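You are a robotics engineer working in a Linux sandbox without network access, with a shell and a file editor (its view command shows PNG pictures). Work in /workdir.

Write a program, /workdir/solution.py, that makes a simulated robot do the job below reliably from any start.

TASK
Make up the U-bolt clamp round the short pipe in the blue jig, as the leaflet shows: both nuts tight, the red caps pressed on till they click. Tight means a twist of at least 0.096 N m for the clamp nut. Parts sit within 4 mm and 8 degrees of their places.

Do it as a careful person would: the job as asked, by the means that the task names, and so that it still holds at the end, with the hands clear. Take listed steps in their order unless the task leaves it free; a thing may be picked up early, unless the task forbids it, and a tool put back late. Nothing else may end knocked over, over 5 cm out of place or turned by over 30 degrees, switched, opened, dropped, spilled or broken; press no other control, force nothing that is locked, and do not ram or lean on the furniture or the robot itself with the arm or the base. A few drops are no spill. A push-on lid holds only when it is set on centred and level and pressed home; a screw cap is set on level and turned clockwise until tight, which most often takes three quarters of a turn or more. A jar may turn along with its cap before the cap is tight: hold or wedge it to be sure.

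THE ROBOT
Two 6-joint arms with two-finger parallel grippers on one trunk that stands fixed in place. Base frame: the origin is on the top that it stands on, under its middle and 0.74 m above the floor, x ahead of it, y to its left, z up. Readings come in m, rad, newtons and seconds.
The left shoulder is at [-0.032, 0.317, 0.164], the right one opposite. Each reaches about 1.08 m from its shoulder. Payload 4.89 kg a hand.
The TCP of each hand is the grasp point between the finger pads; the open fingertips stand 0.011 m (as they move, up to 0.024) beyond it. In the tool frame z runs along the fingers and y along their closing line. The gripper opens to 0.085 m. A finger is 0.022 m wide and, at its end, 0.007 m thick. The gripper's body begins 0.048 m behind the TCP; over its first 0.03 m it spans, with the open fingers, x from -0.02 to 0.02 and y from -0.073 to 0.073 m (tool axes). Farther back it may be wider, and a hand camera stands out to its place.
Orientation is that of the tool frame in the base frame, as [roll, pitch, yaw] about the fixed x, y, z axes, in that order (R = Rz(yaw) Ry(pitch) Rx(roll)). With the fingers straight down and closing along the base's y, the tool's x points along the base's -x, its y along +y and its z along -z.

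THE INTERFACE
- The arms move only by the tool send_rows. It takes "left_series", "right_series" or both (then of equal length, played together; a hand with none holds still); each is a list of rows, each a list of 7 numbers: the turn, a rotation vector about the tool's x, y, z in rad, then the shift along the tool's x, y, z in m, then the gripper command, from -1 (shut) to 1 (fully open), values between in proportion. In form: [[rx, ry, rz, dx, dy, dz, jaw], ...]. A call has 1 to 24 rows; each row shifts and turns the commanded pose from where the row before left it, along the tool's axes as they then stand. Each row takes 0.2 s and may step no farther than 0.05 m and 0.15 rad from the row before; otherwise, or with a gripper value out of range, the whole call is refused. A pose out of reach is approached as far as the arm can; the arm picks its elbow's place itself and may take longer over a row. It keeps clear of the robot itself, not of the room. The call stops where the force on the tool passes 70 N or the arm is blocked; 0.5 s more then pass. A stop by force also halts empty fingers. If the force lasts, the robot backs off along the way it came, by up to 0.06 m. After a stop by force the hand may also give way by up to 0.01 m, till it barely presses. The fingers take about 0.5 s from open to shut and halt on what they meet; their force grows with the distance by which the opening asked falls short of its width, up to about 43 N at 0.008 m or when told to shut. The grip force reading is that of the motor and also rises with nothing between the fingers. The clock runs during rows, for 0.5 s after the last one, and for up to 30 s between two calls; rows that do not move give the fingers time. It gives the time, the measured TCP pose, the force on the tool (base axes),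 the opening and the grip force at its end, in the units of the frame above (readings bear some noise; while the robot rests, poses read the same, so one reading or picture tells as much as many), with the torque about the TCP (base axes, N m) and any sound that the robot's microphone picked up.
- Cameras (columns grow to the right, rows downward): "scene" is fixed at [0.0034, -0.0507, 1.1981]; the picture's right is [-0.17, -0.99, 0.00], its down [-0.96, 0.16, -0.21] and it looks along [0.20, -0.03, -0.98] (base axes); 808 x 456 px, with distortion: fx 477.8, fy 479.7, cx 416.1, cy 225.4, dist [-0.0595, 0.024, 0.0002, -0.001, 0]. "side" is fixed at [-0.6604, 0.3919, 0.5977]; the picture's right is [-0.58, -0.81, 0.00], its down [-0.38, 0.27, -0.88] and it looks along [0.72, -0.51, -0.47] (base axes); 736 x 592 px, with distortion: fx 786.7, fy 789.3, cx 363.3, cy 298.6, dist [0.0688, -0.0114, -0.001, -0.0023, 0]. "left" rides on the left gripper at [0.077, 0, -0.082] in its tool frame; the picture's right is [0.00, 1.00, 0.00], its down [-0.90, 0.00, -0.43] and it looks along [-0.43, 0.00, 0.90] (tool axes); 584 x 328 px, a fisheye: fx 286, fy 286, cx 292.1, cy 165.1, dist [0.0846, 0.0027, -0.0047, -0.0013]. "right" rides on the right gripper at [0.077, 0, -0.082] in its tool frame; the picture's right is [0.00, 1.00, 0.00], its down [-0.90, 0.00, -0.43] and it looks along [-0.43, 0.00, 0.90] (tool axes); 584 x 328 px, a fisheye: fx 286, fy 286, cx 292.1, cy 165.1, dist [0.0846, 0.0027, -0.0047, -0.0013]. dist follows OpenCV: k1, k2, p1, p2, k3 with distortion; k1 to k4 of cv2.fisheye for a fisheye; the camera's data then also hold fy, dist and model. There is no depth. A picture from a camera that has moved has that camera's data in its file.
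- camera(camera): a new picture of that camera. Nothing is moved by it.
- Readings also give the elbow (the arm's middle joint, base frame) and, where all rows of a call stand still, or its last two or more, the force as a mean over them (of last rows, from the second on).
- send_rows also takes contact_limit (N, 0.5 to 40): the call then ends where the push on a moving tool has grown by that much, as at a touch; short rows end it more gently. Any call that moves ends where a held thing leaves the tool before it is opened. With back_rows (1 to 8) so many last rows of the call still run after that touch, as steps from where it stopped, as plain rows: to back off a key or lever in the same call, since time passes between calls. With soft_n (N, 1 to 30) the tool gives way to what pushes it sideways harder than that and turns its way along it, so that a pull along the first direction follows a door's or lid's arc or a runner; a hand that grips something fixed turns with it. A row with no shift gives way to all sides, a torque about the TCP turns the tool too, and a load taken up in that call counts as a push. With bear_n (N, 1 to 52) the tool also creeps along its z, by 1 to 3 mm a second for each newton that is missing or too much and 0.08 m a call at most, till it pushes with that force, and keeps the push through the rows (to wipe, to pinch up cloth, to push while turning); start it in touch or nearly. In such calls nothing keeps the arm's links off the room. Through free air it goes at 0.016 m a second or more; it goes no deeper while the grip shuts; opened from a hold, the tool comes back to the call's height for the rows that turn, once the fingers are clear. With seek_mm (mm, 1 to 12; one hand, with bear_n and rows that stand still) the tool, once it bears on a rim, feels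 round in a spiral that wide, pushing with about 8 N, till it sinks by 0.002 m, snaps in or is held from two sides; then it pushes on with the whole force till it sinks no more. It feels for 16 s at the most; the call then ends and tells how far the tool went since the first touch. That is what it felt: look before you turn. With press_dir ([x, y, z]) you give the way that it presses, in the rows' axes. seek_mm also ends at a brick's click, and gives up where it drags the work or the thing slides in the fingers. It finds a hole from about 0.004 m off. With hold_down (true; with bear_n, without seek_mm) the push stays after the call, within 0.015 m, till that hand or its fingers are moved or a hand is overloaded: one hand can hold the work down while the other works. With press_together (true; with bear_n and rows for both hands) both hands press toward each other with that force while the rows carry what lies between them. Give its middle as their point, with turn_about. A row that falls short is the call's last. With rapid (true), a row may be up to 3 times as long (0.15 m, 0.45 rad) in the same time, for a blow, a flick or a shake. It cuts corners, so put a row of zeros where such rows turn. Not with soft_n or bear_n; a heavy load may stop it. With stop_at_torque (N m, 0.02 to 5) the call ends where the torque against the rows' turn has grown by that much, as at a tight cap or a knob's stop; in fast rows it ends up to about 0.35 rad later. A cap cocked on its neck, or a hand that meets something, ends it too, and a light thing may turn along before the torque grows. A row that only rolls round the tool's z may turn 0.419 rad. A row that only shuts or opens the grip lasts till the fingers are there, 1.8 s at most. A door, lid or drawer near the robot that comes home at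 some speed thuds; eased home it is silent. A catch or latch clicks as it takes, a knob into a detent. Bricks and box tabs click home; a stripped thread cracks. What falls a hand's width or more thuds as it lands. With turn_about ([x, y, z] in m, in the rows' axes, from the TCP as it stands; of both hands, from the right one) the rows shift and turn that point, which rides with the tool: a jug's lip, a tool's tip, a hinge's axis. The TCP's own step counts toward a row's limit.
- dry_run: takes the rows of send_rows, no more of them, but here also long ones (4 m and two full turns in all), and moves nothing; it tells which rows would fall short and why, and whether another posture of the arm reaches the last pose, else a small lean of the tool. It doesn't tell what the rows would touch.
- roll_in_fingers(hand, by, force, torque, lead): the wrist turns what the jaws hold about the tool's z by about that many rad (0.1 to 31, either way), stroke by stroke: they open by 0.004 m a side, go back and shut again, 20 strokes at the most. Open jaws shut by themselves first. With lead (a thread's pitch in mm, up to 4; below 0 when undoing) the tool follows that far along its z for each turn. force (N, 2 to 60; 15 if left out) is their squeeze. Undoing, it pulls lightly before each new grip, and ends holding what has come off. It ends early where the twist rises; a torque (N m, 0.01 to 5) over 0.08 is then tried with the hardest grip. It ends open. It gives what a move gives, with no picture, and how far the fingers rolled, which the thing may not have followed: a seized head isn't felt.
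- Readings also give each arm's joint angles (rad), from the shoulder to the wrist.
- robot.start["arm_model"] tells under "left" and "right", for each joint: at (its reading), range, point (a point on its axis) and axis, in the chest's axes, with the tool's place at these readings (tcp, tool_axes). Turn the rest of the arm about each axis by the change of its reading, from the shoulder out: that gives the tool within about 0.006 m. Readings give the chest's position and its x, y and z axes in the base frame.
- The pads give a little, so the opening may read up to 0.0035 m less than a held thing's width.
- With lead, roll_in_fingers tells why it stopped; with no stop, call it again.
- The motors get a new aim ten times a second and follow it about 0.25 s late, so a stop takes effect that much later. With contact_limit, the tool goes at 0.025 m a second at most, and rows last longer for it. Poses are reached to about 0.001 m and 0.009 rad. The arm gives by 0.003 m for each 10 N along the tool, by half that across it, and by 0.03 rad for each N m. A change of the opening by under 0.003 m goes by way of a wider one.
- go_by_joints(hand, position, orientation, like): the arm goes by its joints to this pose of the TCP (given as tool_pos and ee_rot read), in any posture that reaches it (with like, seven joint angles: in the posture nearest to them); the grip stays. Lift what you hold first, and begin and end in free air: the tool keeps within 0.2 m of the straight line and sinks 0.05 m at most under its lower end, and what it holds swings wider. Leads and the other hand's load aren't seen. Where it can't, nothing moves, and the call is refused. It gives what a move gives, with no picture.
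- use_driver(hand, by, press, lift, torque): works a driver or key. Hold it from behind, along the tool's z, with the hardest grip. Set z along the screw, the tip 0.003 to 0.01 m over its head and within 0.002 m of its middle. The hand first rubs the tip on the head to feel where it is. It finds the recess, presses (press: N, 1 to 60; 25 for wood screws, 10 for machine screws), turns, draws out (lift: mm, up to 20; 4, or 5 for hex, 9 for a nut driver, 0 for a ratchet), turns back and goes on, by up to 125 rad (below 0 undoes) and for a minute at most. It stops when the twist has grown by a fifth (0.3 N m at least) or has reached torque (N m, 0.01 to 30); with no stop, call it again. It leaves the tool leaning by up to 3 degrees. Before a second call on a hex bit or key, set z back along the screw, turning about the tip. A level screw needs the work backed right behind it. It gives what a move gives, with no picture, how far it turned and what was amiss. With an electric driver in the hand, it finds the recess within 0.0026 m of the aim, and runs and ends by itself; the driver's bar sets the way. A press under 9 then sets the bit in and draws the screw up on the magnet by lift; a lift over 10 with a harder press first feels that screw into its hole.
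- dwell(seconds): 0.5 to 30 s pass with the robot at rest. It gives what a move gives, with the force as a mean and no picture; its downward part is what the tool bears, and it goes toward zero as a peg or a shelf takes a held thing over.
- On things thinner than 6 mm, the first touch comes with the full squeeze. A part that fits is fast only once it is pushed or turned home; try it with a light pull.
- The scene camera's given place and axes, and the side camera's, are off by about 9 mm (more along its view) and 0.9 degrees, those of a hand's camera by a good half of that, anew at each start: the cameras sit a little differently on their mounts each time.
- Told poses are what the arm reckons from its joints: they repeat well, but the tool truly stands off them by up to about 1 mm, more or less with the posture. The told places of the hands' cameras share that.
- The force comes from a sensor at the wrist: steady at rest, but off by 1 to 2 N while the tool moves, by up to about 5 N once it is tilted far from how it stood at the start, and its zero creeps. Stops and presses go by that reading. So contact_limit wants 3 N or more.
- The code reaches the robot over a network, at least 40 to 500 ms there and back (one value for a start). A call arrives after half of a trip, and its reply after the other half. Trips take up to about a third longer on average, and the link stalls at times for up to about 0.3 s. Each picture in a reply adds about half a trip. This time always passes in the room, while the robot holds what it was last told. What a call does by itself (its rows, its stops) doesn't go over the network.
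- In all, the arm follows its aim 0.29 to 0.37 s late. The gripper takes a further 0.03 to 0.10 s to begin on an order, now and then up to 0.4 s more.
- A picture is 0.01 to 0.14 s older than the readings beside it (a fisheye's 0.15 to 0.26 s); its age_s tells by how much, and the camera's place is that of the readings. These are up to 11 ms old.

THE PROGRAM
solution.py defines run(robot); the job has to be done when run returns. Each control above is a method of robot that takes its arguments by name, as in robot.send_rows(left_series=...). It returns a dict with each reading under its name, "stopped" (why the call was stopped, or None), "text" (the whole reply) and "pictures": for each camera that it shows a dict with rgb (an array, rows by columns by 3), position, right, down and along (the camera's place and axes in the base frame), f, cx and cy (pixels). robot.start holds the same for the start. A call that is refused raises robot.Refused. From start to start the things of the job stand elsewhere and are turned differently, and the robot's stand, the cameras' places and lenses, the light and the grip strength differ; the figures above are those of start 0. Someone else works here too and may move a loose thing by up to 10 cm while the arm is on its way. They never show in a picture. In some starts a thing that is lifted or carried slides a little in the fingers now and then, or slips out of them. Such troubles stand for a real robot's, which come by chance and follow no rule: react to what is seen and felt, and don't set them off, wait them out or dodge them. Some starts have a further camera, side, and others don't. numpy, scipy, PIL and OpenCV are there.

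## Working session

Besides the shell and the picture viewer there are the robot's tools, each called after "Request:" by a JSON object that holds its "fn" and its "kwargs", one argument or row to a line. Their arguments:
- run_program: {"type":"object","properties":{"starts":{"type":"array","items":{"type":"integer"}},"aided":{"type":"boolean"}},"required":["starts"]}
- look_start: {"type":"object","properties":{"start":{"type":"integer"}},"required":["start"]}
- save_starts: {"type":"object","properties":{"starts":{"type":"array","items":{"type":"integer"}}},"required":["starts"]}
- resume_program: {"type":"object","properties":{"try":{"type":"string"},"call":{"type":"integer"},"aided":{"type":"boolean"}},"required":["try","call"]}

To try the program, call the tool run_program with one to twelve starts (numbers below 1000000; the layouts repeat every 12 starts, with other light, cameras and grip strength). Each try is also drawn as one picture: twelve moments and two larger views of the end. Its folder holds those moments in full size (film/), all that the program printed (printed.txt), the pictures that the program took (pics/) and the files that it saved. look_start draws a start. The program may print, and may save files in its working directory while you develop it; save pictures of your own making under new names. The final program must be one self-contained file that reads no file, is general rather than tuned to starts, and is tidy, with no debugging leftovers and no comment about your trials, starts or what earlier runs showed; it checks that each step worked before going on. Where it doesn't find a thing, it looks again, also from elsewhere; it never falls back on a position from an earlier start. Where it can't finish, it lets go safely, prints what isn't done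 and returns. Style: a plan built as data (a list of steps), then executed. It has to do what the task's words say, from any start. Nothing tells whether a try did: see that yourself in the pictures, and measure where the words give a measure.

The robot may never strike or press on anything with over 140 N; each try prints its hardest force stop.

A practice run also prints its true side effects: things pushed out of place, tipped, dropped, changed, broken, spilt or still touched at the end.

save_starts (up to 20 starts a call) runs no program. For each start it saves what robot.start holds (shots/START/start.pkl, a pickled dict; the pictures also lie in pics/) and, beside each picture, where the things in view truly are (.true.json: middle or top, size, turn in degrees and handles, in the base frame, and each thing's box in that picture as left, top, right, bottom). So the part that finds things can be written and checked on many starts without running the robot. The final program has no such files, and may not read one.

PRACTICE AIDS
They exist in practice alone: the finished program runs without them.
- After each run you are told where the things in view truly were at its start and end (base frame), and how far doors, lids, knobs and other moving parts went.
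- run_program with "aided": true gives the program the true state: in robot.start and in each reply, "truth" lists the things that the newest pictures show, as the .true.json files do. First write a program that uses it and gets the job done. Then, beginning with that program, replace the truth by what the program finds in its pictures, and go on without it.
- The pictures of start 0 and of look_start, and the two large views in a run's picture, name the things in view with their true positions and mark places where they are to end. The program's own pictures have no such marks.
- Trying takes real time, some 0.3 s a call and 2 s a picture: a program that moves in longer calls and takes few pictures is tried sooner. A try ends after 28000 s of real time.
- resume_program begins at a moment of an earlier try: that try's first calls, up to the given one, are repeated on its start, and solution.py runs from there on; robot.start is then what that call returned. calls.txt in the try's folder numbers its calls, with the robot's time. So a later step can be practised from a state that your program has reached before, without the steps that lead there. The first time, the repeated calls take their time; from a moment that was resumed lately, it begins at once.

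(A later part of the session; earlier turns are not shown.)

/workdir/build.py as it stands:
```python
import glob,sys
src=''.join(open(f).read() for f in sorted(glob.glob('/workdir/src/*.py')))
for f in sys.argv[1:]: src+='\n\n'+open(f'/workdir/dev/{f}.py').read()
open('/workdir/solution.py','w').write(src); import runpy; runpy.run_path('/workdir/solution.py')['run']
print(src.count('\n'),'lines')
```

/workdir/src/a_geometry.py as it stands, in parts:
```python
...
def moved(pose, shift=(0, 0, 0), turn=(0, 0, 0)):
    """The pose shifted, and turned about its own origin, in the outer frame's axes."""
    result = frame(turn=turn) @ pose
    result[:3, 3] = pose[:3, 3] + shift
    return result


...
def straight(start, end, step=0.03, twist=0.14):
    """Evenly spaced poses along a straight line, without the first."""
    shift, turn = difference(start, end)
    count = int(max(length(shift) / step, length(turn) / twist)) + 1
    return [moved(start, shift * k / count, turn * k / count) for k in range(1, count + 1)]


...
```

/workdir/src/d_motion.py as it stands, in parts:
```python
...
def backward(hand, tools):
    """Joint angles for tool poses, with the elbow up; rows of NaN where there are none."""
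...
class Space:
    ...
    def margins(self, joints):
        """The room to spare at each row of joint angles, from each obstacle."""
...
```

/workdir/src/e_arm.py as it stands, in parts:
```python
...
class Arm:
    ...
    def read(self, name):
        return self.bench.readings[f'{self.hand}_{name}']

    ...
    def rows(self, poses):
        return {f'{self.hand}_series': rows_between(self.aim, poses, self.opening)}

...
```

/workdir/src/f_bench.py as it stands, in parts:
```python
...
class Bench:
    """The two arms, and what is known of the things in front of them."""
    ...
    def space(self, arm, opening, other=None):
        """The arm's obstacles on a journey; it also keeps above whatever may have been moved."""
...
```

Request:
{"fn": "run_program", "kwargs": {
  "starts": [100,101,102,103,104,105,106,107,108,109,110,111]
}}

```text
start 100: the program ran to its end; ended at 1080 s after 405 calls; force stops 0; side effects: none; picture: runs/046_start100/film.png
truly, at the start (base frame, m): u-bolt middle [0.224, 0.102, 0.051], turned -96.0 degrees; short pipe middle [0.108, 0.107, 0.021], turned 120.0 degrees; saddle middle [0.045, -0.103, 0.008], turned 112.0 degrees; clamp washer middle [0.235, -0.328, 0.027], turned -104.0 degrees; clamp washer middle [0.222, -0.382, 0.027], turned -104.0 degrees; clamp nut middle [0.081, -0.189, 0.005], turned -43.0 degrees; red thread cap middle [0.252, -0.178, 0.008], turned 34.0 degrees; clamp nut middle [0.259, 0.009, 0.005], turned -135.0 degrees; red thread cap middle [0.166, -0.217, 0.008], turned 160.0 degrees; rack post middle [0.261, -0.664, 0.128], turned -90.0 degrees; rack post middle [0.261, -0.736, 0.128], turned -90.0 degrees; leaflet middle [0.438, 0.011, 0.133], turned -98.0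 degrees; post holder middle [0.265, -0.7, 0.015], turned -90.0 degrees; yellow sign middle [0.151, -0.74, 0.03], turned -90.0 degrees; washer board middle [0.228, -0.355, 0.015], turned -104.0 degrees; bin rail middle [0.115, -0.74, 0.033], turned -90.0 degrees
truly, at the end (base frame, m): u-bolt middle [0.19, -0.08, 0.051], turned -90.0 degrees; short pipe middle [0.191, -0.08, 0.042], turned 91.0 degrees; saddle middle [0.19, -0.081, 0.063], turned 90.0 degrees; clamp washer middle [0.19, -0.053, 0.074], turned -64.0 degrees; clamp washer middle [0.19, -0.109, 0.072], turned -61.0 degrees; clamp nut middle [0.191, -0.109, 0.08], turned -30.0 degrees; red thread cap middle [0.191, -0.053, 0.095], turned 47.0 degrees; clamp nut middle [0.191, -0.053, 0.08], turned -92.0 degrees; red thread cap middle [0.191, -0.109, 0.095], turned 176.0 degrees
The clamp is made up: both nuts are tight and both caps have clicked.

start 101: the program ran to its end; ended at 618 s after 327 calls; force stops 0; side effects: none; picture: runs/046_start101/film.png
truly, at the start (base frame, m): u-bolt middle [0.25, 0.151, 0.051], turned -76.0 degrees; short pipe middle [0.027, 0.094, 0.021], turned 95.0 degrees; saddle middle [0.375, 0.29, 0.008], turned 120.0 degrees; clamp washer middle [0.233, -0.261, 0.027], turned -93.0 degrees; clamp washer middle [0.23, -0.317, 0.027], turned -93.0 degrees; clamp nut middle [0.4, -0.342, 0.005], turned -5.0 degrees; red thread cap middle [0.194, -0.17, 0.008], turned -46.0 degrees; clamp nut middle [0.067, -0.058, 0.005], turned 100.0 degrees; red thread cap middle [0.041, -0.264, 0.008], turned 8.0 degrees; leaflet middle [0.457, -0.029, 0.133], turned -93.0 degrees; black holder middle [0.25, 0.151, 0.026], turned -76.0 degrees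; rack post middle [0.261, -0.614, 0.128], turned -90.0 degrees; washer board middle [0.232, -0.289, 0.015], turned -93.0 degrees
truly, at the end (base frame, m): u-bolt middle [0.19, -0.029, 0.051], turned -90.0 degrees; short pipe middle [0.192, -0.029, 0.042], turned 89.0 degrees; saddle middle [0.189, -0.029, 0.063], turned 90.0 degrees; clamp washer middle [0.189, -0.001, 0.072], turned -15.0 degrees; clamp washer middle [0.189, -0.058, 0.074], turned -89.0 degrees; clamp nut middle [0.189, -0.001, 0.09], turned 31.0 degrees; red thread cap middle [0.194, -0.17, 0.008], turned -46.0 degrees; clamp nut middle [0.069, -0.058, 0.005], turned 100.0 degrees; red thread cap middle [0.041, -0.264, 0.008], turned 8.0 degrees
put on the right nut: the right arm fell short
put on the right nut: the right arm fell short
put on the right nut: the right arm fell short
put on the right nut: the right arm fell short
put on the right nut: the right arm fell short
put on the right nut: the right arm fell short
put on the right nut: the right arm fell short
put on the right nut: the right arm fell short
put on the right nut: the right arm fell short
put on the right nut: the right arm fell short
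Not done: put on the right nut; run both nuts down; tighten both nuts; put on the left cap; put on the right cap; press the left cap till it clicks; press the right cap till it clicks; set the clamp upright

start 102: the program ran to its end; ended at 469 s after 282 calls; force stops 0; side effects: none; picture: runs/046_start102/film.png
truly, at the start (base frame, m): u-bolt middle [0.285, 0.073, 0.051], turned -91.0 degrees; short pipe middle [0.097, 0.16, 0.021], turned -114.0 degrees; saddle middle [0.303, -0.123, 0.008], turned -147.0 degrees; clamp washer middle [0.272, -0.242, 0.027], turned -71.0 degrees; clamp washer middle [0.289, -0.295, 0.027], turned -71.0 degrees; clamp nut middle [0.101, -0.229, 0.005], turned -173.0 degrees; red thread cap middle [0.138, -0.32, 0.008], turned -48.0 degrees; clamp nut middle [-0.019, -0.347, 0.005], turned 139.0 degrees; red thread cap middle [0.087, -0.16, 0.008], turned 76.0 degrees; leaflet middle [0.483, -0.113, 0.133], turned -97.0 degrees; rack post middle [0.261, -0.664, 0.128], turned -90.0 degrees; rack post middle [0.261, -0.736, 0.128], turned -90.0 degrees; post holder middle [0.265, -0.7, 0.015], turned -90.0 degrees; washer board middle [0.28, -0.268, 0.015], turned -71.0 degrees; black holder middle [0.286, 0.073, 0.026], turned -91.0 degrees; yellow sign middle [0.151, -0.74, 0.03], turned -90.0 degrees
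truly, at the end (base frame, m): u-bolt middle [0.191, -0.079, 0.051], turned -90.0 degrees; short pipe middle [0.191, -0.08, 0.042], turned -90.0 degrees; saddle middle [0.191, -0.079, 0.063], turned -90.0 degrees; clamp washer middle [0.191, -0.051, 0.073], turned -119.0 degrees; clamp washer middle [0.191, -0.107, 0.073], turned -29.0 degrees; clamp nut middle [0.173, -0.273, 0.005], turned -166.0 degrees; red thread cap middle [0.138, -0.32, 0.008], turned -48.0 degrees; clamp nut middle [-0.019, -0.347, 0.005], turned 139.0 degrees; red thread cap middle [0.087, -0.16, 0.008], turned 76.0 degrees
lay the pipe between its legs: the pipe slipped out of the fingers
put on the left nut: the nut is not where it was seen
put on the left nut: the right arm fell short
put on the left nut: the right arm fell short
put on the left nut: the right arm fell short
put on the left nut: the right arm fell short
put on the left nut: the right arm fell short
put on the left nut: the right arm fell short
put on the left nut: the right arm fell short
put on the left nut: the right arm fell short
put on the left nut: the right arm fell short
Not done: put on the left nut; put on the right nut; run both nuts down; tighten both nuts; put on the left cap; put on the right cap; press the left cap till it clicks; press the right cap till it clicks; set the clamp upright

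start 103: the program ran to its end; ended at 1115 s after 486 calls; force stops 0; side effects: none; picture: runs/046_start103/film.png
truly, at the start (base frame, m): u-bolt middle [0.287, 0.115, 0.051], turned -88.0 degrees; short pipe middle [0.278, -0.01, 0.021], turned -1.0 degrees; saddle middle [0.063, -0.096, 0.008], turned -45.0 degrees; clamp washer middle [0.302, -0.264, 0.027], turned -74.0 degrees; clamp washer middle [0.318, -0.318, 0.027], turned -74.0 degrees; clamp nut middle [-0.018, -0.178, 0.005], turned -38.0 degrees; red thread cap middle [0.291, -0.123, 0.008], turned 81.0 degrees; clamp nut middle [0.291, -0.166, 0.005], turned 39.0 degrees; red thread cap middle [0.116, -0.304, 0.008], turned -11.0 degrees; rack post middle [0.261, -0.736, 0.128], turned -90.0 degrees; rack post middle [0.261, -0.664, 0.128], turned -90.0 degrees; leaflet middle [0.459, 0.036, 0.133], turned -89.0 degrees; post holder middle [0.265, -0.7, 0.015], turned -90.0 degrees; yellow sign middle [0.151, -0.74, 0.03], turned -90.0 degrees; bin rail middle [0.115, -0.74, 0.033], turned -90.0 degrees; rail holder middle [0.115, -0.74, 0.012], turned -90.0 degrees
truly, at the end (base frame, m): u-bolt middle [0.19, -0.079, 0.051], turned -90.0 degrees; short pipe middle [0.191, -0.08, 0.042], turned -91.0 degrees; saddle middle [0.19, -0.079, 0.064], turned -91.0 degrees; clamp washer middle [0.19, -0.051, 0.072], turned 56.0 degrees; clamp washer middle [0.19, -0.107, 0.074], turned 72.0 degrees; clamp nut middle [0.191, -0.107, 0.081], turned -163.0 degrees; red thread cap middle [0.191, -0.05, 0.094], turned 131.0 degrees; clamp nut middle [0.191, -0.051, 0.079], turned 148.0 degrees; red thread cap middle [0.191, -0.106, 0.096], turned 95.0 degrees
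lay the pipe between its legs: the pipe slipped out of the fingers
lay the pipe between its legs: the pipe slipped out of the fingers
put on the left cap: the cap is not where it was seen
The clamp is made up: both nuts are tight and both caps have clicked.

start 104: the program ran to its end; ended at 1095 s after 459 calls; force stops 0; side effects: none; picture: runs/046_start104/film.png
truly, at the start (base frame, m): u-bolt middle [0.157, 0.113, 0.051], turned -63.0 degrees; short pipe middle [0.245, 0.042, 0.021], turned -111.0 degrees; saddle middle [0.06, 0.255, 0.008], turned 143.0 degrees; clamp washer middle [0.25, -0.281, 0.027], turned -76.0 degrees; clamp washer middle [0.264, -0.336, 0.027], turned -76.0 degrees; clamp nut middle [0.088, -0.069, 0.005], turned -13.0 degrees; red thread cap middle [0.154, -0.219, 0.008], turned 162.0 degrees; clamp nut middle [0.052, -0.273, 0.005], turned 147.0 degrees; red thread cap middle [0.282, -0.094, 0.008], turned 164.0 degrees; leaflet middle [0.446, -0.094, 0.133], turned -81.0 degrees; rack post middle [0.261, -0.664, 0.128], turned -90.0 degrees; washer board middle [0.257, -0.309, 0.015], turned -76.0 degrees; black holder middle [0.158, 0.113, 0.026], turned -63.0 degrees; rack post middle [0.261, -0.736, 0.128], turned -90.0 degrees
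truly, at the end (base frame, m): u-bolt middle [0.19, -0.079, 0.051], turned -90.0 degrees; short pipe middle [0.189, -0.08, 0.042], turned -89.0 degrees; saddle middle [0.19, -0.079, 0.063], turned 90.0 degrees; clamp washer middle [0.19, -0.051, 0.072], turned 85.0 degrees; clamp washer middle [0.19, -0.107, 0.074], turned -35.0 degrees; clamp nut middle [0.19, -0.107, 0.081], turned -92.0 degrees; red thread cap middle [0.19, -0.051, 0.094], turned 177.0 degrees; clamp nut middle [0.19, -0.051, 0.08], turned -149.0 degrees; red thread cap middle [0.19, -0.107, 0.095], turned -174.0 degrees
put on the left cap: the fingers did not close squarely on the cap
The clamp is made up: both nuts are tight and both caps have clicked.

start 105: the program ran to its end; ended at 1071 s after 470 calls; force stops 0; side effects: none; picture: runs/046_start105/film.png
truly, at the start (base frame, m): u-bolt middle [0.201, 0.088, 0.051], turned -61.0 degrees; short pipe middle [0.316, 0.292, 0.021], turned 110.0 degrees; saddle middle [0.319, 0.187, 0.008], turned 80.0 degrees; clamp washer middle [0.216, -0.274, 0.027], turned -90.0 degrees; clamp washer middle [0.216, -0.33, 0.027], turned -90.0 degrees; clamp nut middle [0.004, -0.281, 0.005], turned -58.0 degrees; red thread cap middle [0.234, -0.211, 0.008], turned 43.0 degrees; clamp nut middle [0.129, -0.259, 0.005], turned 89.0 degrees; red thread cap middle [0.241, -0.176, 0.008], turned 2.0 degrees; leaflet middle [0.472, -0.113, 0.133], turned -89.0 degrees; rack post middle [0.261, -0.664, 0.128], turned -90.0 degrees; rack post middle [0.261, -0.736, 0.128], turned -90.0 degrees; washer board middle [0.216, -0.302, 0.015], turned -90.0 degrees
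truly, at the end (base frame, m): u-bolt middle [0.19, -0.08, 0.051], turned -90.0 degrees; short pipe middle [0.192, -0.08, 0.042], turned 91.0 degrees; saddle middle [0.19, -0.081, 0.063], turned 90.0 degrees; clamp washer middle [0.19, -0.053, 0.074], turned -60.0 degrees; clamp washer middle [0.19, -0.109, 0.072], turned -102.0 degrees; clamp nut middle [0.19, -0.109, 0.08], turned 31.0 degrees; red thread cap middle [0.191, -0.109, 0.094], turned 30.0 degrees; clamp nut middle [0.191, -0.053, 0.081], turned 90.0 degrees; red thread cap middle [0.191, -0.053, 0.096], turned 17.0 degrees
put the saddle over the legs: the saddle is not where it was seen
The clamp is made up: both nuts are tight and both caps have clicked.

start 106: the program ran to its end; ended at 1111 s after 489 calls; force stops 0; side effects: none; picture: runs/046_start106/film.png
truly, at the start (base frame, m): u-bolt middle [0.26, 0.15, 0.051], turned -72.0 degrees; short pipe middle [0.371, 0.317, 0.021], turned -90.0 degrees; saddle middle [0.054, 0.109, 0.008], turned 76.0 degrees; clamp washer middle [0.231, -0.222, 0.027], turned -114.0 degrees; clamp washer middle [0.209, -0.274, 0.027], turned -114.0 degrees; clamp nut middle [0.259, -0.117, 0.005], turned -169.0 degrees; red thread cap middle [0.023, -0.109, 0.008], turned -51.0 degrees; clamp nut middle [0.1, -0.11, 0.005], turned -72.0 degrees; red thread cap middle [0.11, -0.026, 0.008], turned 109.0 degrees; leaflet middle [0.458, -0.069, 0.133], turned -87.0 degrees; rack post middle [0.261, -0.614, 0.128], turned -90.0 degrees; rack post middle [0.261, -0.686, 0.128], turned -90.0 degrees; black holder middle [0.26, 0.151, 0.026], turned -72.0 degrees
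truly, at the end (base frame, m): u-bolt middle [0.19, -0.03, 0.051], turned -90.0 degrees; short pipe middle [0.193, -0.03, 0.042], turned -89.0 degrees; saddle middle [0.19, -0.029, 0.063], turned 90.0 degrees; clamp washer middle [0.19, -0.001, 0.072], turned -44.0 degrees; clamp washer middle [0.191, -0.057, 0.074], turned -72.0 degrees; clamp nut middle [0.191, -0.057, 0.081], turned -149.0 degrees; red thread cap middle [0.191, 0.0, 0.094], turned -127.0 degrees; clamp nut middle [0.191, -0.001, 0.079], turned -151.0 degrees; red thread cap middle [0.191, -0.056, 0.095], turned -56.0 degrees
The clamp is made up: both nuts are tight and both caps have clicked.

start 107: the program ran to its end; ended at 1069 s after 442 calls; force stops 0; side effects: none; picture: runs/046_start107/film.png
truly, at the start (base frame, m): u-bolt middle [0.171, 0.108, 0.051], turned -120.0 degrees; short pipe middle [0.04, 0.274, 0.021], turned -8.0 degrees; saddle middle [0.329, 0.287, 0.008], turned 5.0 degrees; clamp washer middle [0.087, -0.245, 0.027], turned -51.0 degrees; clamp washer middle [0.122, -0.288, 0.027], turned -51.0 degrees; clamp nut middle [0.078, -0.129, 0.005], turned 16.0 degrees; red thread cap middle [0.082, -0.089, 0.008], turned -25.0 degrees; clamp nut middle [0.277, -0.163, 0.005], turned -121.0 degrees; red thread cap middle [0.235, -0.405, 0.008], turned 140.0 degrees; leaflet middle [0.428, -0.063, 0.133], turned -95.0 degrees
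truly, at the end (base frame, m): u-bolt middle [0.19, -0.081, 0.051], turned -90.0 degrees; short pipe middle [0.189, -0.08, 0.042], turned -90.0 degrees; saddle middle [0.19, -0.08, 0.063], turned -91.0 degrees; clamp washer middle [0.19, -0.052, 0.073], turned -107.0 degrees; clamp washer middle [0.19, -0.108, 0.073], turned -94.0 degrees; clamp nut middle [0.19, -0.053, 0.08], turned 28.0 degrees; red thread cap middle [0.19, -0.053, 0.095], turned 17.0 degrees; clamp nut middle [0.19, -0.109, 0.08], turned -149.0 degrees; red thread cap middle [0.19, -0.109, 0.094], turned 156.0 degrees
The clamp is made up: both nuts are tight and both caps have clicked.

start 108: the program ran to its end; ended at 1039 s after 446 calls; force stops 0; side effects: none; picture: runs/046_start108/film.png
truly, at the start (base frame, m): u-bolt middle [0.207, 0.146, 0.051], turned -82.0 degrees; short pipe middle [0.296, 0.295, 0.021], turned 52.0 degrees; saddle middle [0.001, 0.165, 0.008], turned 68.0 degrees; clamp washer middle [0.164, -0.155, 0.027], turned -75.0 degrees; clamp washer middle [0.178, -0.209, 0.027], turned -75.0 degrees; clamp nut middle [0.131, -0.323, 0.005], turned 49.0 degrees; red thread cap middle [0.065, -0.266, 0.008], turned 102.0 degrees; clamp nut middle [0.238, 0.049, 0.005], turned -153.0 degrees; red thread cap middle [-0.004, -0.282, 0.008], turned 28.0 degrees; leaflet middle [0.413, -0.057, 0.133], turned -76.0 degrees; rack post middle [0.211, -0.614, 0.128], turned -90.0 degrees; rack post middle [0.211, -0.686, 0.128], turned -90.0 degrees; washer board middle [0.171, -0.182, 0.015], turned -75.0 degrees; black holder middle [0.208, 0.146, 0.026], turned -82.0 degrees; post holder middle [0.215, -0.65, 0.015], turned -90.0 degrees
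truly, at the end (base frame, m): u-bolt middle [0.14, -0.029, 0.051], turned -91.0 degrees; short pipe middle [0.139, -0.03, 0.042], turned -90.0 degrees; saddle middle [0.139, -0.029, 0.063], turned -91.0 degrees; clamp washer middle [0.14, -0.001, 0.072], turned 11.0 degrees; clamp washer middle [0.14, -0.057, 0.074], turned -68.0 degrees; clamp nut middle [0.14, -0.057, 0.081], turned 29.0 degrees; red thread cap middle [0.14, -0.001, 0.094], turned 57.0 degrees; clamp nut middle [0.14, -0.001, 0.08], turned -90.0 degrees; red thread cap middle [0.14, -0.057, 0.095], turned 135.0 degrees
put on the right nut: the fingers did not close squarely on the nut
The clamp is made up: both nuts are tight and both caps have clicked.

start 109: the program ran to its end; ended at 1096 s after 490 calls; force stops 0; side effects: none; picture: runs/046_start109/film.png
truly, at the start (base frame, m): u-bolt middle [0.136, 0.124, 0.051], turned -59.0 degrees; short pipe middle [0.292, 0.064, 0.021], turned 50.0 degrees; saddle middle [0.283, 0.229, 0.008], turned 131.0 degrees; clamp washer middle [0.246, -0.287, 0.027], turned -99.0 degrees; clamp washer middle [0.237, -0.342, 0.027], turned -99.0 degrees; clamp nut middle [0.261, -0.067, 0.005], turned 19.0 degrees; red thread cap middle [0.107, -0.029, 0.008], turned -89.0 degrees; clamp nut middle [0.046, -0.244, 0.005], turned 156.0 degrees; red thread cap middle [0.148, -0.006, 0.008], turned -65.0 degrees; leaflet middle [0.463, -0.014, 0.133], turned -87.0 degrees
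truly, at the end (base frame, m): u-bolt middle [0.191, -0.079, 0.051], turned -90.0 degrees; short pipe middle [0.191, -0.08, 0.042], turned 90.0 degrees; saddle middle [0.19, -0.08, 0.063], turned 89.0 degrees; clamp washer middle [0.19, -0.051, 0.073], turned -109.0 degrees; clamp washer middle [0.19, -0.107, 0.073], turned -98.0 degrees; clamp nut middle [0.191, -0.107, 0.081], turned -151.0 degrees; red thread cap middle [0.191, -0.106, 0.095], turned -42.0 degrees; clamp nut middle [0.191, -0.051, 0.079], turned 149.0 degrees; red thread cap middle [0.192, -0.051, 0.095], turned -19.0 degrees
run both nuts down: the nut binds before it is down
The clamp is made up: both nuts are tight and both caps have clicked.

start 110: the program ran to its end; ended at 1194 s after 504 calls; force stops 0; side effects: none; picture: runs/046_start110/film.png
truly, at the start (base frame, m): u-bolt middle [0.166, 0.09, 0.051], turned -87.0 degrees; short pipe middle [0.084, 0.049, 0.021], turned 2.0 degrees; saddle middle [0.305, 0.145, 0.008], turned -149.0 degrees; clamp washer middle [0.233, -0.263, 0.027], turned -99.0 degrees; clamp washer middle [0.224, -0.319, 0.027], turned -99.0 degrees; clamp nut middle [0.341, -0.142, 0.005], turned -163.0 degrees; red thread cap middle [0.307, -0.322, 0.008], turned -111.0 degrees; clamp nut middle [0.082, -0.113, 0.005], turned 88.0 degrees; red thread cap middle [0.32, -0.387, 0.008], turned 7.0 degrees; leaflet middle [0.484, -0.165, 0.133], turned -94.0 degrees; rack post middle [0.261, -0.664, 0.128], turned -90.0 degrees; rack post middle [0.261, -0.736, 0.128], turned -90.0 degrees; post holder middle [0.265, -0.7, 0.015], turned -90.0 degrees
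truly, at the end (base frame, m): u-bolt middle [0.19, -0.079, 0.051], turned -90.0 degrees; short pipe middle [0.193, -0.08, 0.042], turned -89.0 degrees; saddle middle [0.19, -0.079, 0.063], turned -90.0 degrees; clamp washer middle [0.19, -0.051, 0.072], turned -61.0 degrees; clamp washer middle [0.19, -0.107, 0.074], turned -90.0 degrees; clamp nut middle [0.191, -0.107, 0.081], turned -148.0 degrees; red thread cap middle [0.191, -0.05, 0.094], turned -70.0 degrees; clamp nut middle [0.191, -0.051, 0.079], turned 30.0 degrees; red thread cap middle [0.191, -0.106, 0.095], turned 82.0 degrees
lay the pipe between its legs: the pipe slipped out of the fingers
The clamp is made up: both nuts are tight and both caps have clicked.

start 111: the program ran to its end; ended at 1042 s after 420 calls; force stops 0; side effects: none; picture: runs/046_start111/film.png
truly, at the start (base frame, m): u-bolt middle [0.229, 0.18, 0.051], turned -90.0 degrees; short pipe middle [0.054, 0.249, 0.021], turned -18.0 degrees; saddle middle [0.31, 0.031, 0.008], turned 48.0 degrees; clamp washer middle [0.168, -0.142, 0.027], turned -97.0 degrees; clamp washer middle [0.161, -0.197, 0.027], turned -97.0 degrees; clamp nut middle [0.179, -0.309, 0.005], turned 119.0 degrees; red thread cap middle [0.167, 0.123, 0.008], turned -132.0 degrees; clamp nut middle [-0.023, -0.097, 0.005], turned 99.0 degrees; red thread cap middle [0.322, -0.163, 0.008], turned 36.0 degrees; leaflet middle [0.471, 0.029, 0.133], turned -87.0 degrees; black holder middle [0.23, 0.18, 0.026], turned -90.0 degrees; pipe rest middle [0.2, 0.29, 0.01], turned -90.0 degrees
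truly, at the end (base frame, m): u-bolt middle [0.19, -0.029, 0.051], turned -90.0 degrees; short pipe middle [0.188, -0.03, 0.042], turned -90.0 degrees; saddle middle [0.19, -0.029, 0.063], turned 90.0 degrees; clamp washer middle [0.19, -0.001, 0.072], turned 11.0 degrees; clamp washer middle [0.19, -0.057, 0.074], turned -72.0 degrees; clamp nut middle [0.19, -0.057, 0.081], turned -151.0 degrees; red thread cap middle [0.19, -0.057, 0.095], turned -167.0 degrees; clamp nut middle [0.19, -0.001, 0.08], turned 136.0 degrees; red thread cap middle [0.19, -0.001, 0.094], turned 20.0 degrees
The clamp is made up: both nuts are tight and both caps have clicked.
```

```bash
cd /workdir && ls runs/046_start101 && tail -42 runs/046_start101/calls.txt | cut -c1-260; echo; tail -30 runs/046_start102/calls.txt | cut -c1-260
```

```text
calls.txt
film
film.png
pics
printed.txt
solution.py
286 517.0 s camera
287 522.7 s send_rows
288 524.5 s send_rows
289 527.6 s send_rows
290 530.4 s send_rows
291 532.3 s send_rows
292 533.7 s send_rows
293 533.8 s camera
294 539.5 s send_rows
295 541.2 s send_rows
296 544.6 s send_rows
297 546.6 s send_rows
298 547.9 s send_rows
299 548.1 s camera
300 553.8 s send_rows
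301 555.3 s send_rows
302 558.7 s send_rows
303 560.9 s send_rows
304 562.8 s send_rows
305 564.1 s send_rows
306 564.3 s camera
307 570.0 s send_rows
308 571.7 s send_rows
309 575.1 s send_rows
310 577.4 s send_rows
311 579.4 s send_rows
312 580.8 s send_rows
313 580.9 s camera
314 586.6 s send_rows
315 588.3 s send_rows
316 591.5 s send_rows
317 594.0 s send_rows
318 594.3 s dry_run
319 598.3 s send_rows
320 598.4 s camera
321 604.1 s send_rows
322 605.9 s send_rows
323 608.7 s send_rows
324 609.8 s send_rows
325 611.8 s send_rows
326 612.0 s dry_run
327 617.5 s send_rows

253 432.3 s send_rows
254 432.8 s dry_run
255 433.9 s send_rows
256 434.2 s dry_run
257 435.3 s send_rows
258 436.1 s dry_run
259 437.4 s send_rows
260 437.6 s dry_run
261 437.8 s dry_run
262 443.1 s send_rows
263 443.2 s camera
264 446.7 s send_rows
265 447.8 s send_rows
266 448.8 s send_rows
267 449.8 s send_rows
268 450.8 s send_rows
269 451.9 s send_rows
270 452.9 s send_rows
271 454.0 s send_rows
272 455.0 s send_rows
273 456.1 s send_rows
274 457.1 s send_rows
275 458.2 s send_rows
276 459.2 s send_rows
277 460.3 s send_rows
278 461.4 s send_rows
279 462.5 s send_rows
280 463.5 s send_rows
281 463.7 s dry_run
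282 469.2 s send_rows
```

View /workdir/runs/046_start101/film.png

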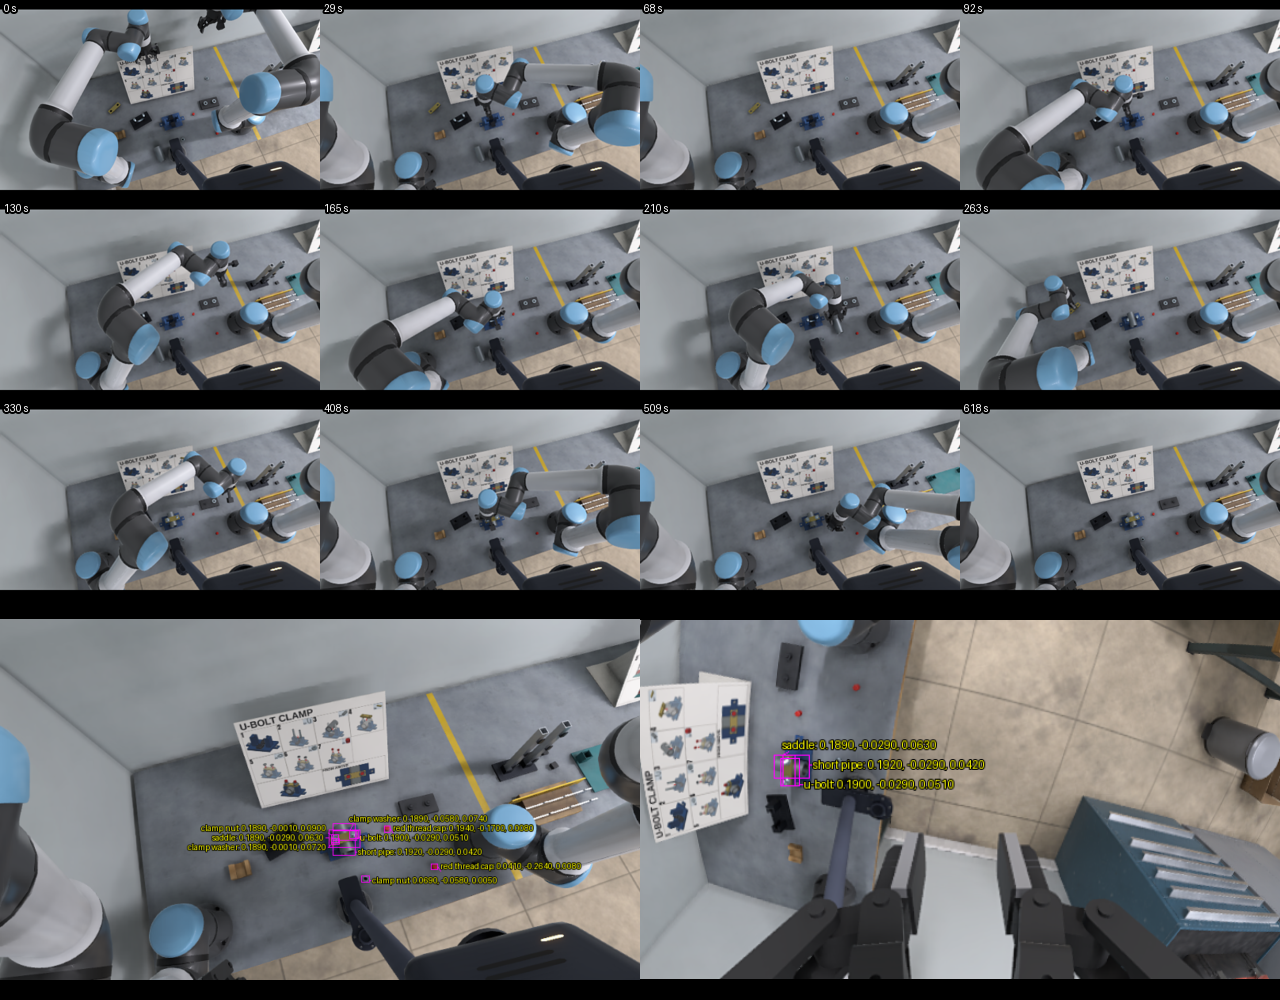

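View /workdir/runs/046_start102/film.png

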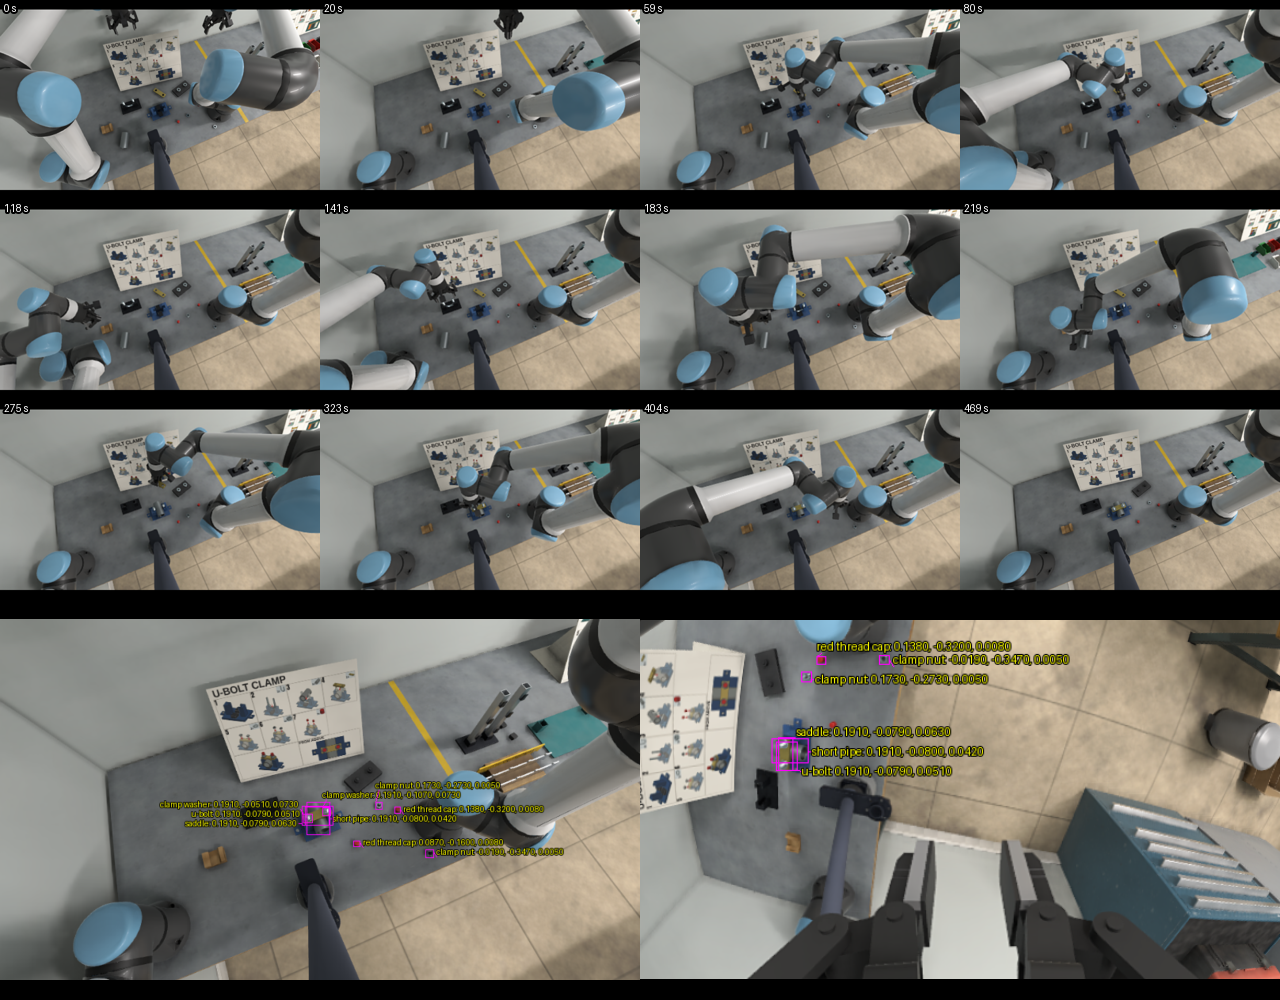

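```bash
cd /workdir && cat > dev/probe.py <<'EOF'
def run(robot):
    np.set_printoptions(precision=4,suppress=True,linewidth=200)
    print(robot.start['text'][:900].replace('\n',' | '))
    b=Bench(robot); a=b.arms[0]; a.opening=a.read('opening')-(.011 if a.read('grasp_force')>10 else 0)
    print('tool',a.tool, a.joints, backward('right',a.tool))
    sp=b.space(a,a.read('opening'))
    for dz in (-.06,-.04,-.02,-.01,0,.01,.02,.04,.06,.1):
        T=moved(a.tool,dz*Z); m=sp.margins(backward('right',T))[0]
        r=robot.dry_run(**a.rows(straight(a.tool,T,.02)))
        print(dz,'others',(m[:14].min()+sp.berth).round(3),m[:14].argmin(),'own',m[14:17],r['text'][:260].replace('\n',' | '))
EOF
python build.py probe
```

```text
1902 lines
```

Request:
{"fn": "resume_program", "kwargs": {
  "try": "046_start102",
  "call": 264
}}

```text
start 102: the program ran to its end; ended at 449 s after 12 calls; force stops 0; side effects: none; picture: runs/047_start102/film.png
truly, at the start (base frame, m): u-bolt middle [0.285, 0.073, 0.051], turned -91.0 degrees; short pipe middle [0.097, 0.16, 0.021], turned -114.0 degrees; saddle middle [0.303, -0.123, 0.008], turned -147.0 degrees; clamp washer middle [0.272, -0.242, 0.027], turned -71.0 degrees; clamp washer middle [0.289, -0.295, 0.027], turned -71.0 degrees; clamp nut middle [0.101, -0.229, 0.005], turned -173.0 degrees; red thread cap middle [0.138, -0.32, 0.008], turned -48.0 degrees; clamp nut middle [-0.019, -0.347, 0.005], turned 139.0 degrees; red thread cap middle [0.087, -0.16, 0.008], turned 76.0 degrees; leaflet middle [0.483, -0.113, 0.133], turned -97.0 degrees; rack post middle [0.261, -0.664, 0.128], turned -90.0 degrees; rack post middle [0.261, -0.736, 0.128], turned -90.0 degrees; post holder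 middle [0.265, -0.7, 0.015], turned -90.0 degrees; washer board middle [0.28, -0.268, 0.015], turned -71.0 degrees; black holder middle [0.286, 0.073, 0.026], turned -91.0 degrees; yellow sign middle [0.151, -0.74, 0.03], turned -90.0 degrees
truly, at the end (base frame, m): u-bolt middle [0.191, -0.079, 0.051], turned -90.0 degrees; short pipe middle [0.191, -0.08, 0.042], turned -90.0 degrees; saddle middle [0.191, -0.079, 0.063], turned -90.0 degrees; clamp washer middle [0.191, -0.051, 0.073], turned -119.0 degrees; clamp washer middle [0.191, -0.107, 0.073], turned -29.0 degrees; clamp nut middle [0.173, -0.273, 0.005], turned -166.0 degrees; red thread cap middle [0.138, -0.32, 0.008], turned -48.0 degrees; clamp nut middle [-0.019, -0.347, 0.005], turned 139.0 degrees; red thread cap middle [0.087, -0.16, 0.008], turned 76.0 degrees; washer board middle [0.28, -0.268, 0.015], turned -71.0 degrees; rack post middle [0.261, -0.664, 0.128], turned -90.0 degrees; yellow sign middle [0.151, -0.74, 0.03], turned -90.0 degrees
 0.476] | right hand out of reach, approached as far as the arm can: row 10 (row 10: the arm would meet the robot's body; short by 0.004 m and 0.052 rad) | right joints allow a turn about the tool's z of: [0.349, 0.0] | chest position: [0.0001, -0.0001, 0.164] | chest axes: [[1.0, 0.0, 0.0], [0.0, 1.0, 0.0], [0
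tool [[ 0.7993  0.283   0.5301 -0.031 ]
 [ 0.235  -0.9591  0.1575 -0.3488]
 [ 0.553  -0.0013 -0.8332  0.1164]
 [ 0.      0.      0.      1.    ]] [ 2.344 -0.749  2.653  1.604  2.082 -1.005] [[ 2.3431 -0.7493  2.6518  1.6033  2.0825 -1.0061]]
-0.06 others 0.257 0 own [-0.0068  0.0068  0.0188] right hand would fall short: row 2, 3, 4 (row 2: the arm would meet the robot's body; short by 0.012 m and 0.0 rad; no clear posture reaches the last pose from here)
-0.04 others 0.261 0 own [-0.0056 -0.001   0.03  ] right hand would fall short: row 2, 3 (row 2: the arm would meet the robot's body; short by 0.009 m and 0.0 rad; no clear posture reaches the last pose from here)
-0.02 others 0.266 0 own [-0.0025 -0.0048  0.0263] every row is in reach
-0.01 others 0.269 0 own [-0.0025 -0.005   0.0256] every row is in reach
0 others 0.272 0 own [-0.0019 -0.004   0.0259] every row is in reach
0.01 others 0.275 3 own [-0.0002 -0.0032  0.0271] right hand would fall short: row 1 (row 1: the arm would meet the robot's body; short by 0.01 m and 0.0 rad; no clear posture reaches the last pose from here; it does with the tool turned by [0.07, -0.244, 0.0] rad about the base axes)
0.02 others 0.277 3 own [ 0.0024 -0.0031  0.0291] right hand would fall short: row 1 (row 1: the arm would meet the robot's body; short by 0.02 m and 0.0 rad; no clear posture reaches the last pose from here; it does with the tool turned by [0.07, -0.244, 0.0] rad about the base axes)
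0.04 others 0.277 1 own [0.0105 0.0004 0.0357] right hand would fall short: row 1, 2, 3 (row 1: the arm would meet the robot's body; short by 0.013 m and 0.0 rad; no clear posture reaches the last pose from here; it does with the tool turned by [0.07, -0.244, 0.0] rad about the base axes)
0.06 others 0.276 1 own [0.0215 0.0079 0.0451] right hand would fall short: row 1, 2, 3, 4 (row 1: the arm would meet the robot's body; short by 0.015 m and 0.0 rad; another posture of the arm reaches the last pose)
0.1 others 0.275 1 own [0.0482 0.0217 0.0643] right hand would fall short: row 1, 2, 3, 4, 5, 6 (row 1: the arm would meet the robot's body; short by 0.017 m and 0.0 rad; another posture of the arm reaches the last pose)
```

Request:
{"fn": "resume_program", "kwargs": {
  "try": "046_start101",
  "call": 290
}}

```text
start 101: the program ran to its end; ended at 532 s after 12 calls; force stops 0; side effects: uc nut1 is still touched; picture: runs/048_start101/film.png
truly, at the start (base frame, m): u-bolt middle [0.25, 0.151, 0.051], turned -76.0 degrees; short pipe middle [0.027, 0.094, 0.021], turned 95.0 degrees; saddle middle [0.375, 0.29, 0.008], turned 120.0 degrees; clamp washer middle [0.233, -0.261, 0.027], turned -93.0 degrees; clamp washer middle [0.23, -0.317, 0.027], turned -93.0 degrees; clamp nut middle [0.4, -0.342, 0.005], turned -5.0 degrees; red thread cap middle [0.194, -0.17, 0.008], turned -46.0 degrees; clamp nut middle [0.067, -0.058, 0.005], turned 100.0 degrees; red thread cap middle [0.041, -0.264, 0.008], turned 8.0 degrees; leaflet middle [0.457, -0.029, 0.133], turned -93.0 degrees; black holder middle [0.25, 0.151, 0.026], turned -76.0 degrees; rack post middle [0.261, -0.614, 0.128], turned -90.0 degrees; washer board middle [0.232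, -0.289, 0.015], turned -93.0 degrees
truly, at the end (base frame, m): u-bolt middle [0.19, -0.029, 0.051], turned -90.0 degrees; short pipe middle [0.192, -0.029, 0.042], turned 89.0 degrees; saddle middle [0.189, -0.029, 0.063], turned 90.0 degrees; clamp washer middle [0.189, -0.001, 0.072], turned -15.0 degrees; clamp washer middle [0.189, -0.058, 0.074], turned -89.0 degrees; clamp nut middle [0.189, -0.001, 0.09], turned 31.0 degrees; red thread cap middle [0.194, -0.17, 0.008], turned -46.0 degrees; clamp nut middle [0.112, -0.116, 0.012], turned 30.0 degrees; red thread cap middle [0.041, -0.264, 0.008], turned 8.0 degrees; washer board middle [0.232, -0.289, 0.015], turned -93.0 degrees; black holder middle [0.25, 0.151, 0.026], turned -76.0 degrees; leaflet middle [0.457, -0.029, 0.133], turned -93.0 degrees; pipe rest middle [0.2, 0.29, 0.01], turned -90.0 degrees
ft_contact_force: [0.4, 0.4, 0.0] | left_torque: [-0.06, 0.07, 0.01] | left_opening: 0.0852 | left_grasp_force: 0.0 | left_joint angles: [1.756, 0.037, 0.0, 0.442, 0.475, 1.573, 0.504] | left_elbow: [0.0501, 0.406, 0.589] | right_tool_pos: [0.1148, -0.1208, 0.035] | right_ee_rot: [-3.136, 0.291, -1.047] | right_contact_force: [-0.2, 0.7, 0.3] | right_torque: [-0.1, -0.09, 0.02] | right_opening: 0.0187 | right_grasp_force: 22.5 | right_joint angles: [0.66, -0.304, 0.0, 2.775, 2.519, 1.283, -1.426] | right_elbow: [-0.0449, -0.4919, 0.5699] | right joints allow a turn about the tool's z of: [4.363, -1.571] | chest position: [-0.0, 0.0, 0.164] | chest axes: [[1.0, 0.0, 0.0], [0.0, 1.0, 0.0], [0.0, 0.0, 1.0]]
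tool [[ 0.4791 -0.8667 -0.1387  0.1148]
 [-0.8295 -0.4988  0.2512 -0.1208]
 [-0.2869 -0.0054 -0.9579  0.035 ]
 [ 0.      0.      0.      1.    ]] [ 0.66  -0.304  2.775  2.519  1.283 -1.426] [[ 0.6608 -0.3036  2.7758  2.5188  1.2834 -1.4263]]
-0.06 others nan 0 own [nan nan nan] right hand would fall short: row 1, 2, 3, 4 (row 1: the arm would meet the robot's body; short by 0.015 m and 0.0 rad; no clear posture reaches the last pose from here; it does with the tool turned by [0.122, -0.209, -0.07] rad about the base axes)
-0.04 others nan 0 own [nan nan nan] right hand would fall short: row 1, 2, 3 (row 1: the arm would meet the robot's body; short by 0.013 m and 0.0 rad; no clear posture reaches the last pose from here; it does with the tool turned by [0.122, -0.209, -0.07] rad about the base axes)
-0.02 others nan 0 own [nan nan nan] right hand would fall short: row 1, 2 (row 1: the arm would meet the robot's body; short by 0.01 m and 0.0 rad; no clear posture reaches the last pose from here; it does with the tool turned by [0.122, -0.209, -0.07] rad about the base axes)
-0.01 others 0.095 0 own [0.0647 0.0178 0.0117] right hand would fall short: row 1 (row 1: the arm would meet the robot's body; short by 0.01 m and 0.0 rad; no clear posture reaches the last pose from here; it does with the tool turned by [0.122, -0.209, -0.07] rad about the base axes)
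0 others 0.095 0 own [0.0728 0.0245 0.0178] every row is in reach
0.01 others 0.092 3 own [0.0811 0.0316 0.0241] every row is in reach
0.02 others 0.09 3 own [0.0895 0.039  0.0308] every row is in reach
0.04 others 0.089 3 own [0.1067 0.0547 0.0448] every row is in reach
0.06 others 0.087 3 own [0.1244 0.0712 0.0593] every row is in reach
0.1 others 0.086 3 own [0.1425 0.089  0.0891] every row is in reach
```

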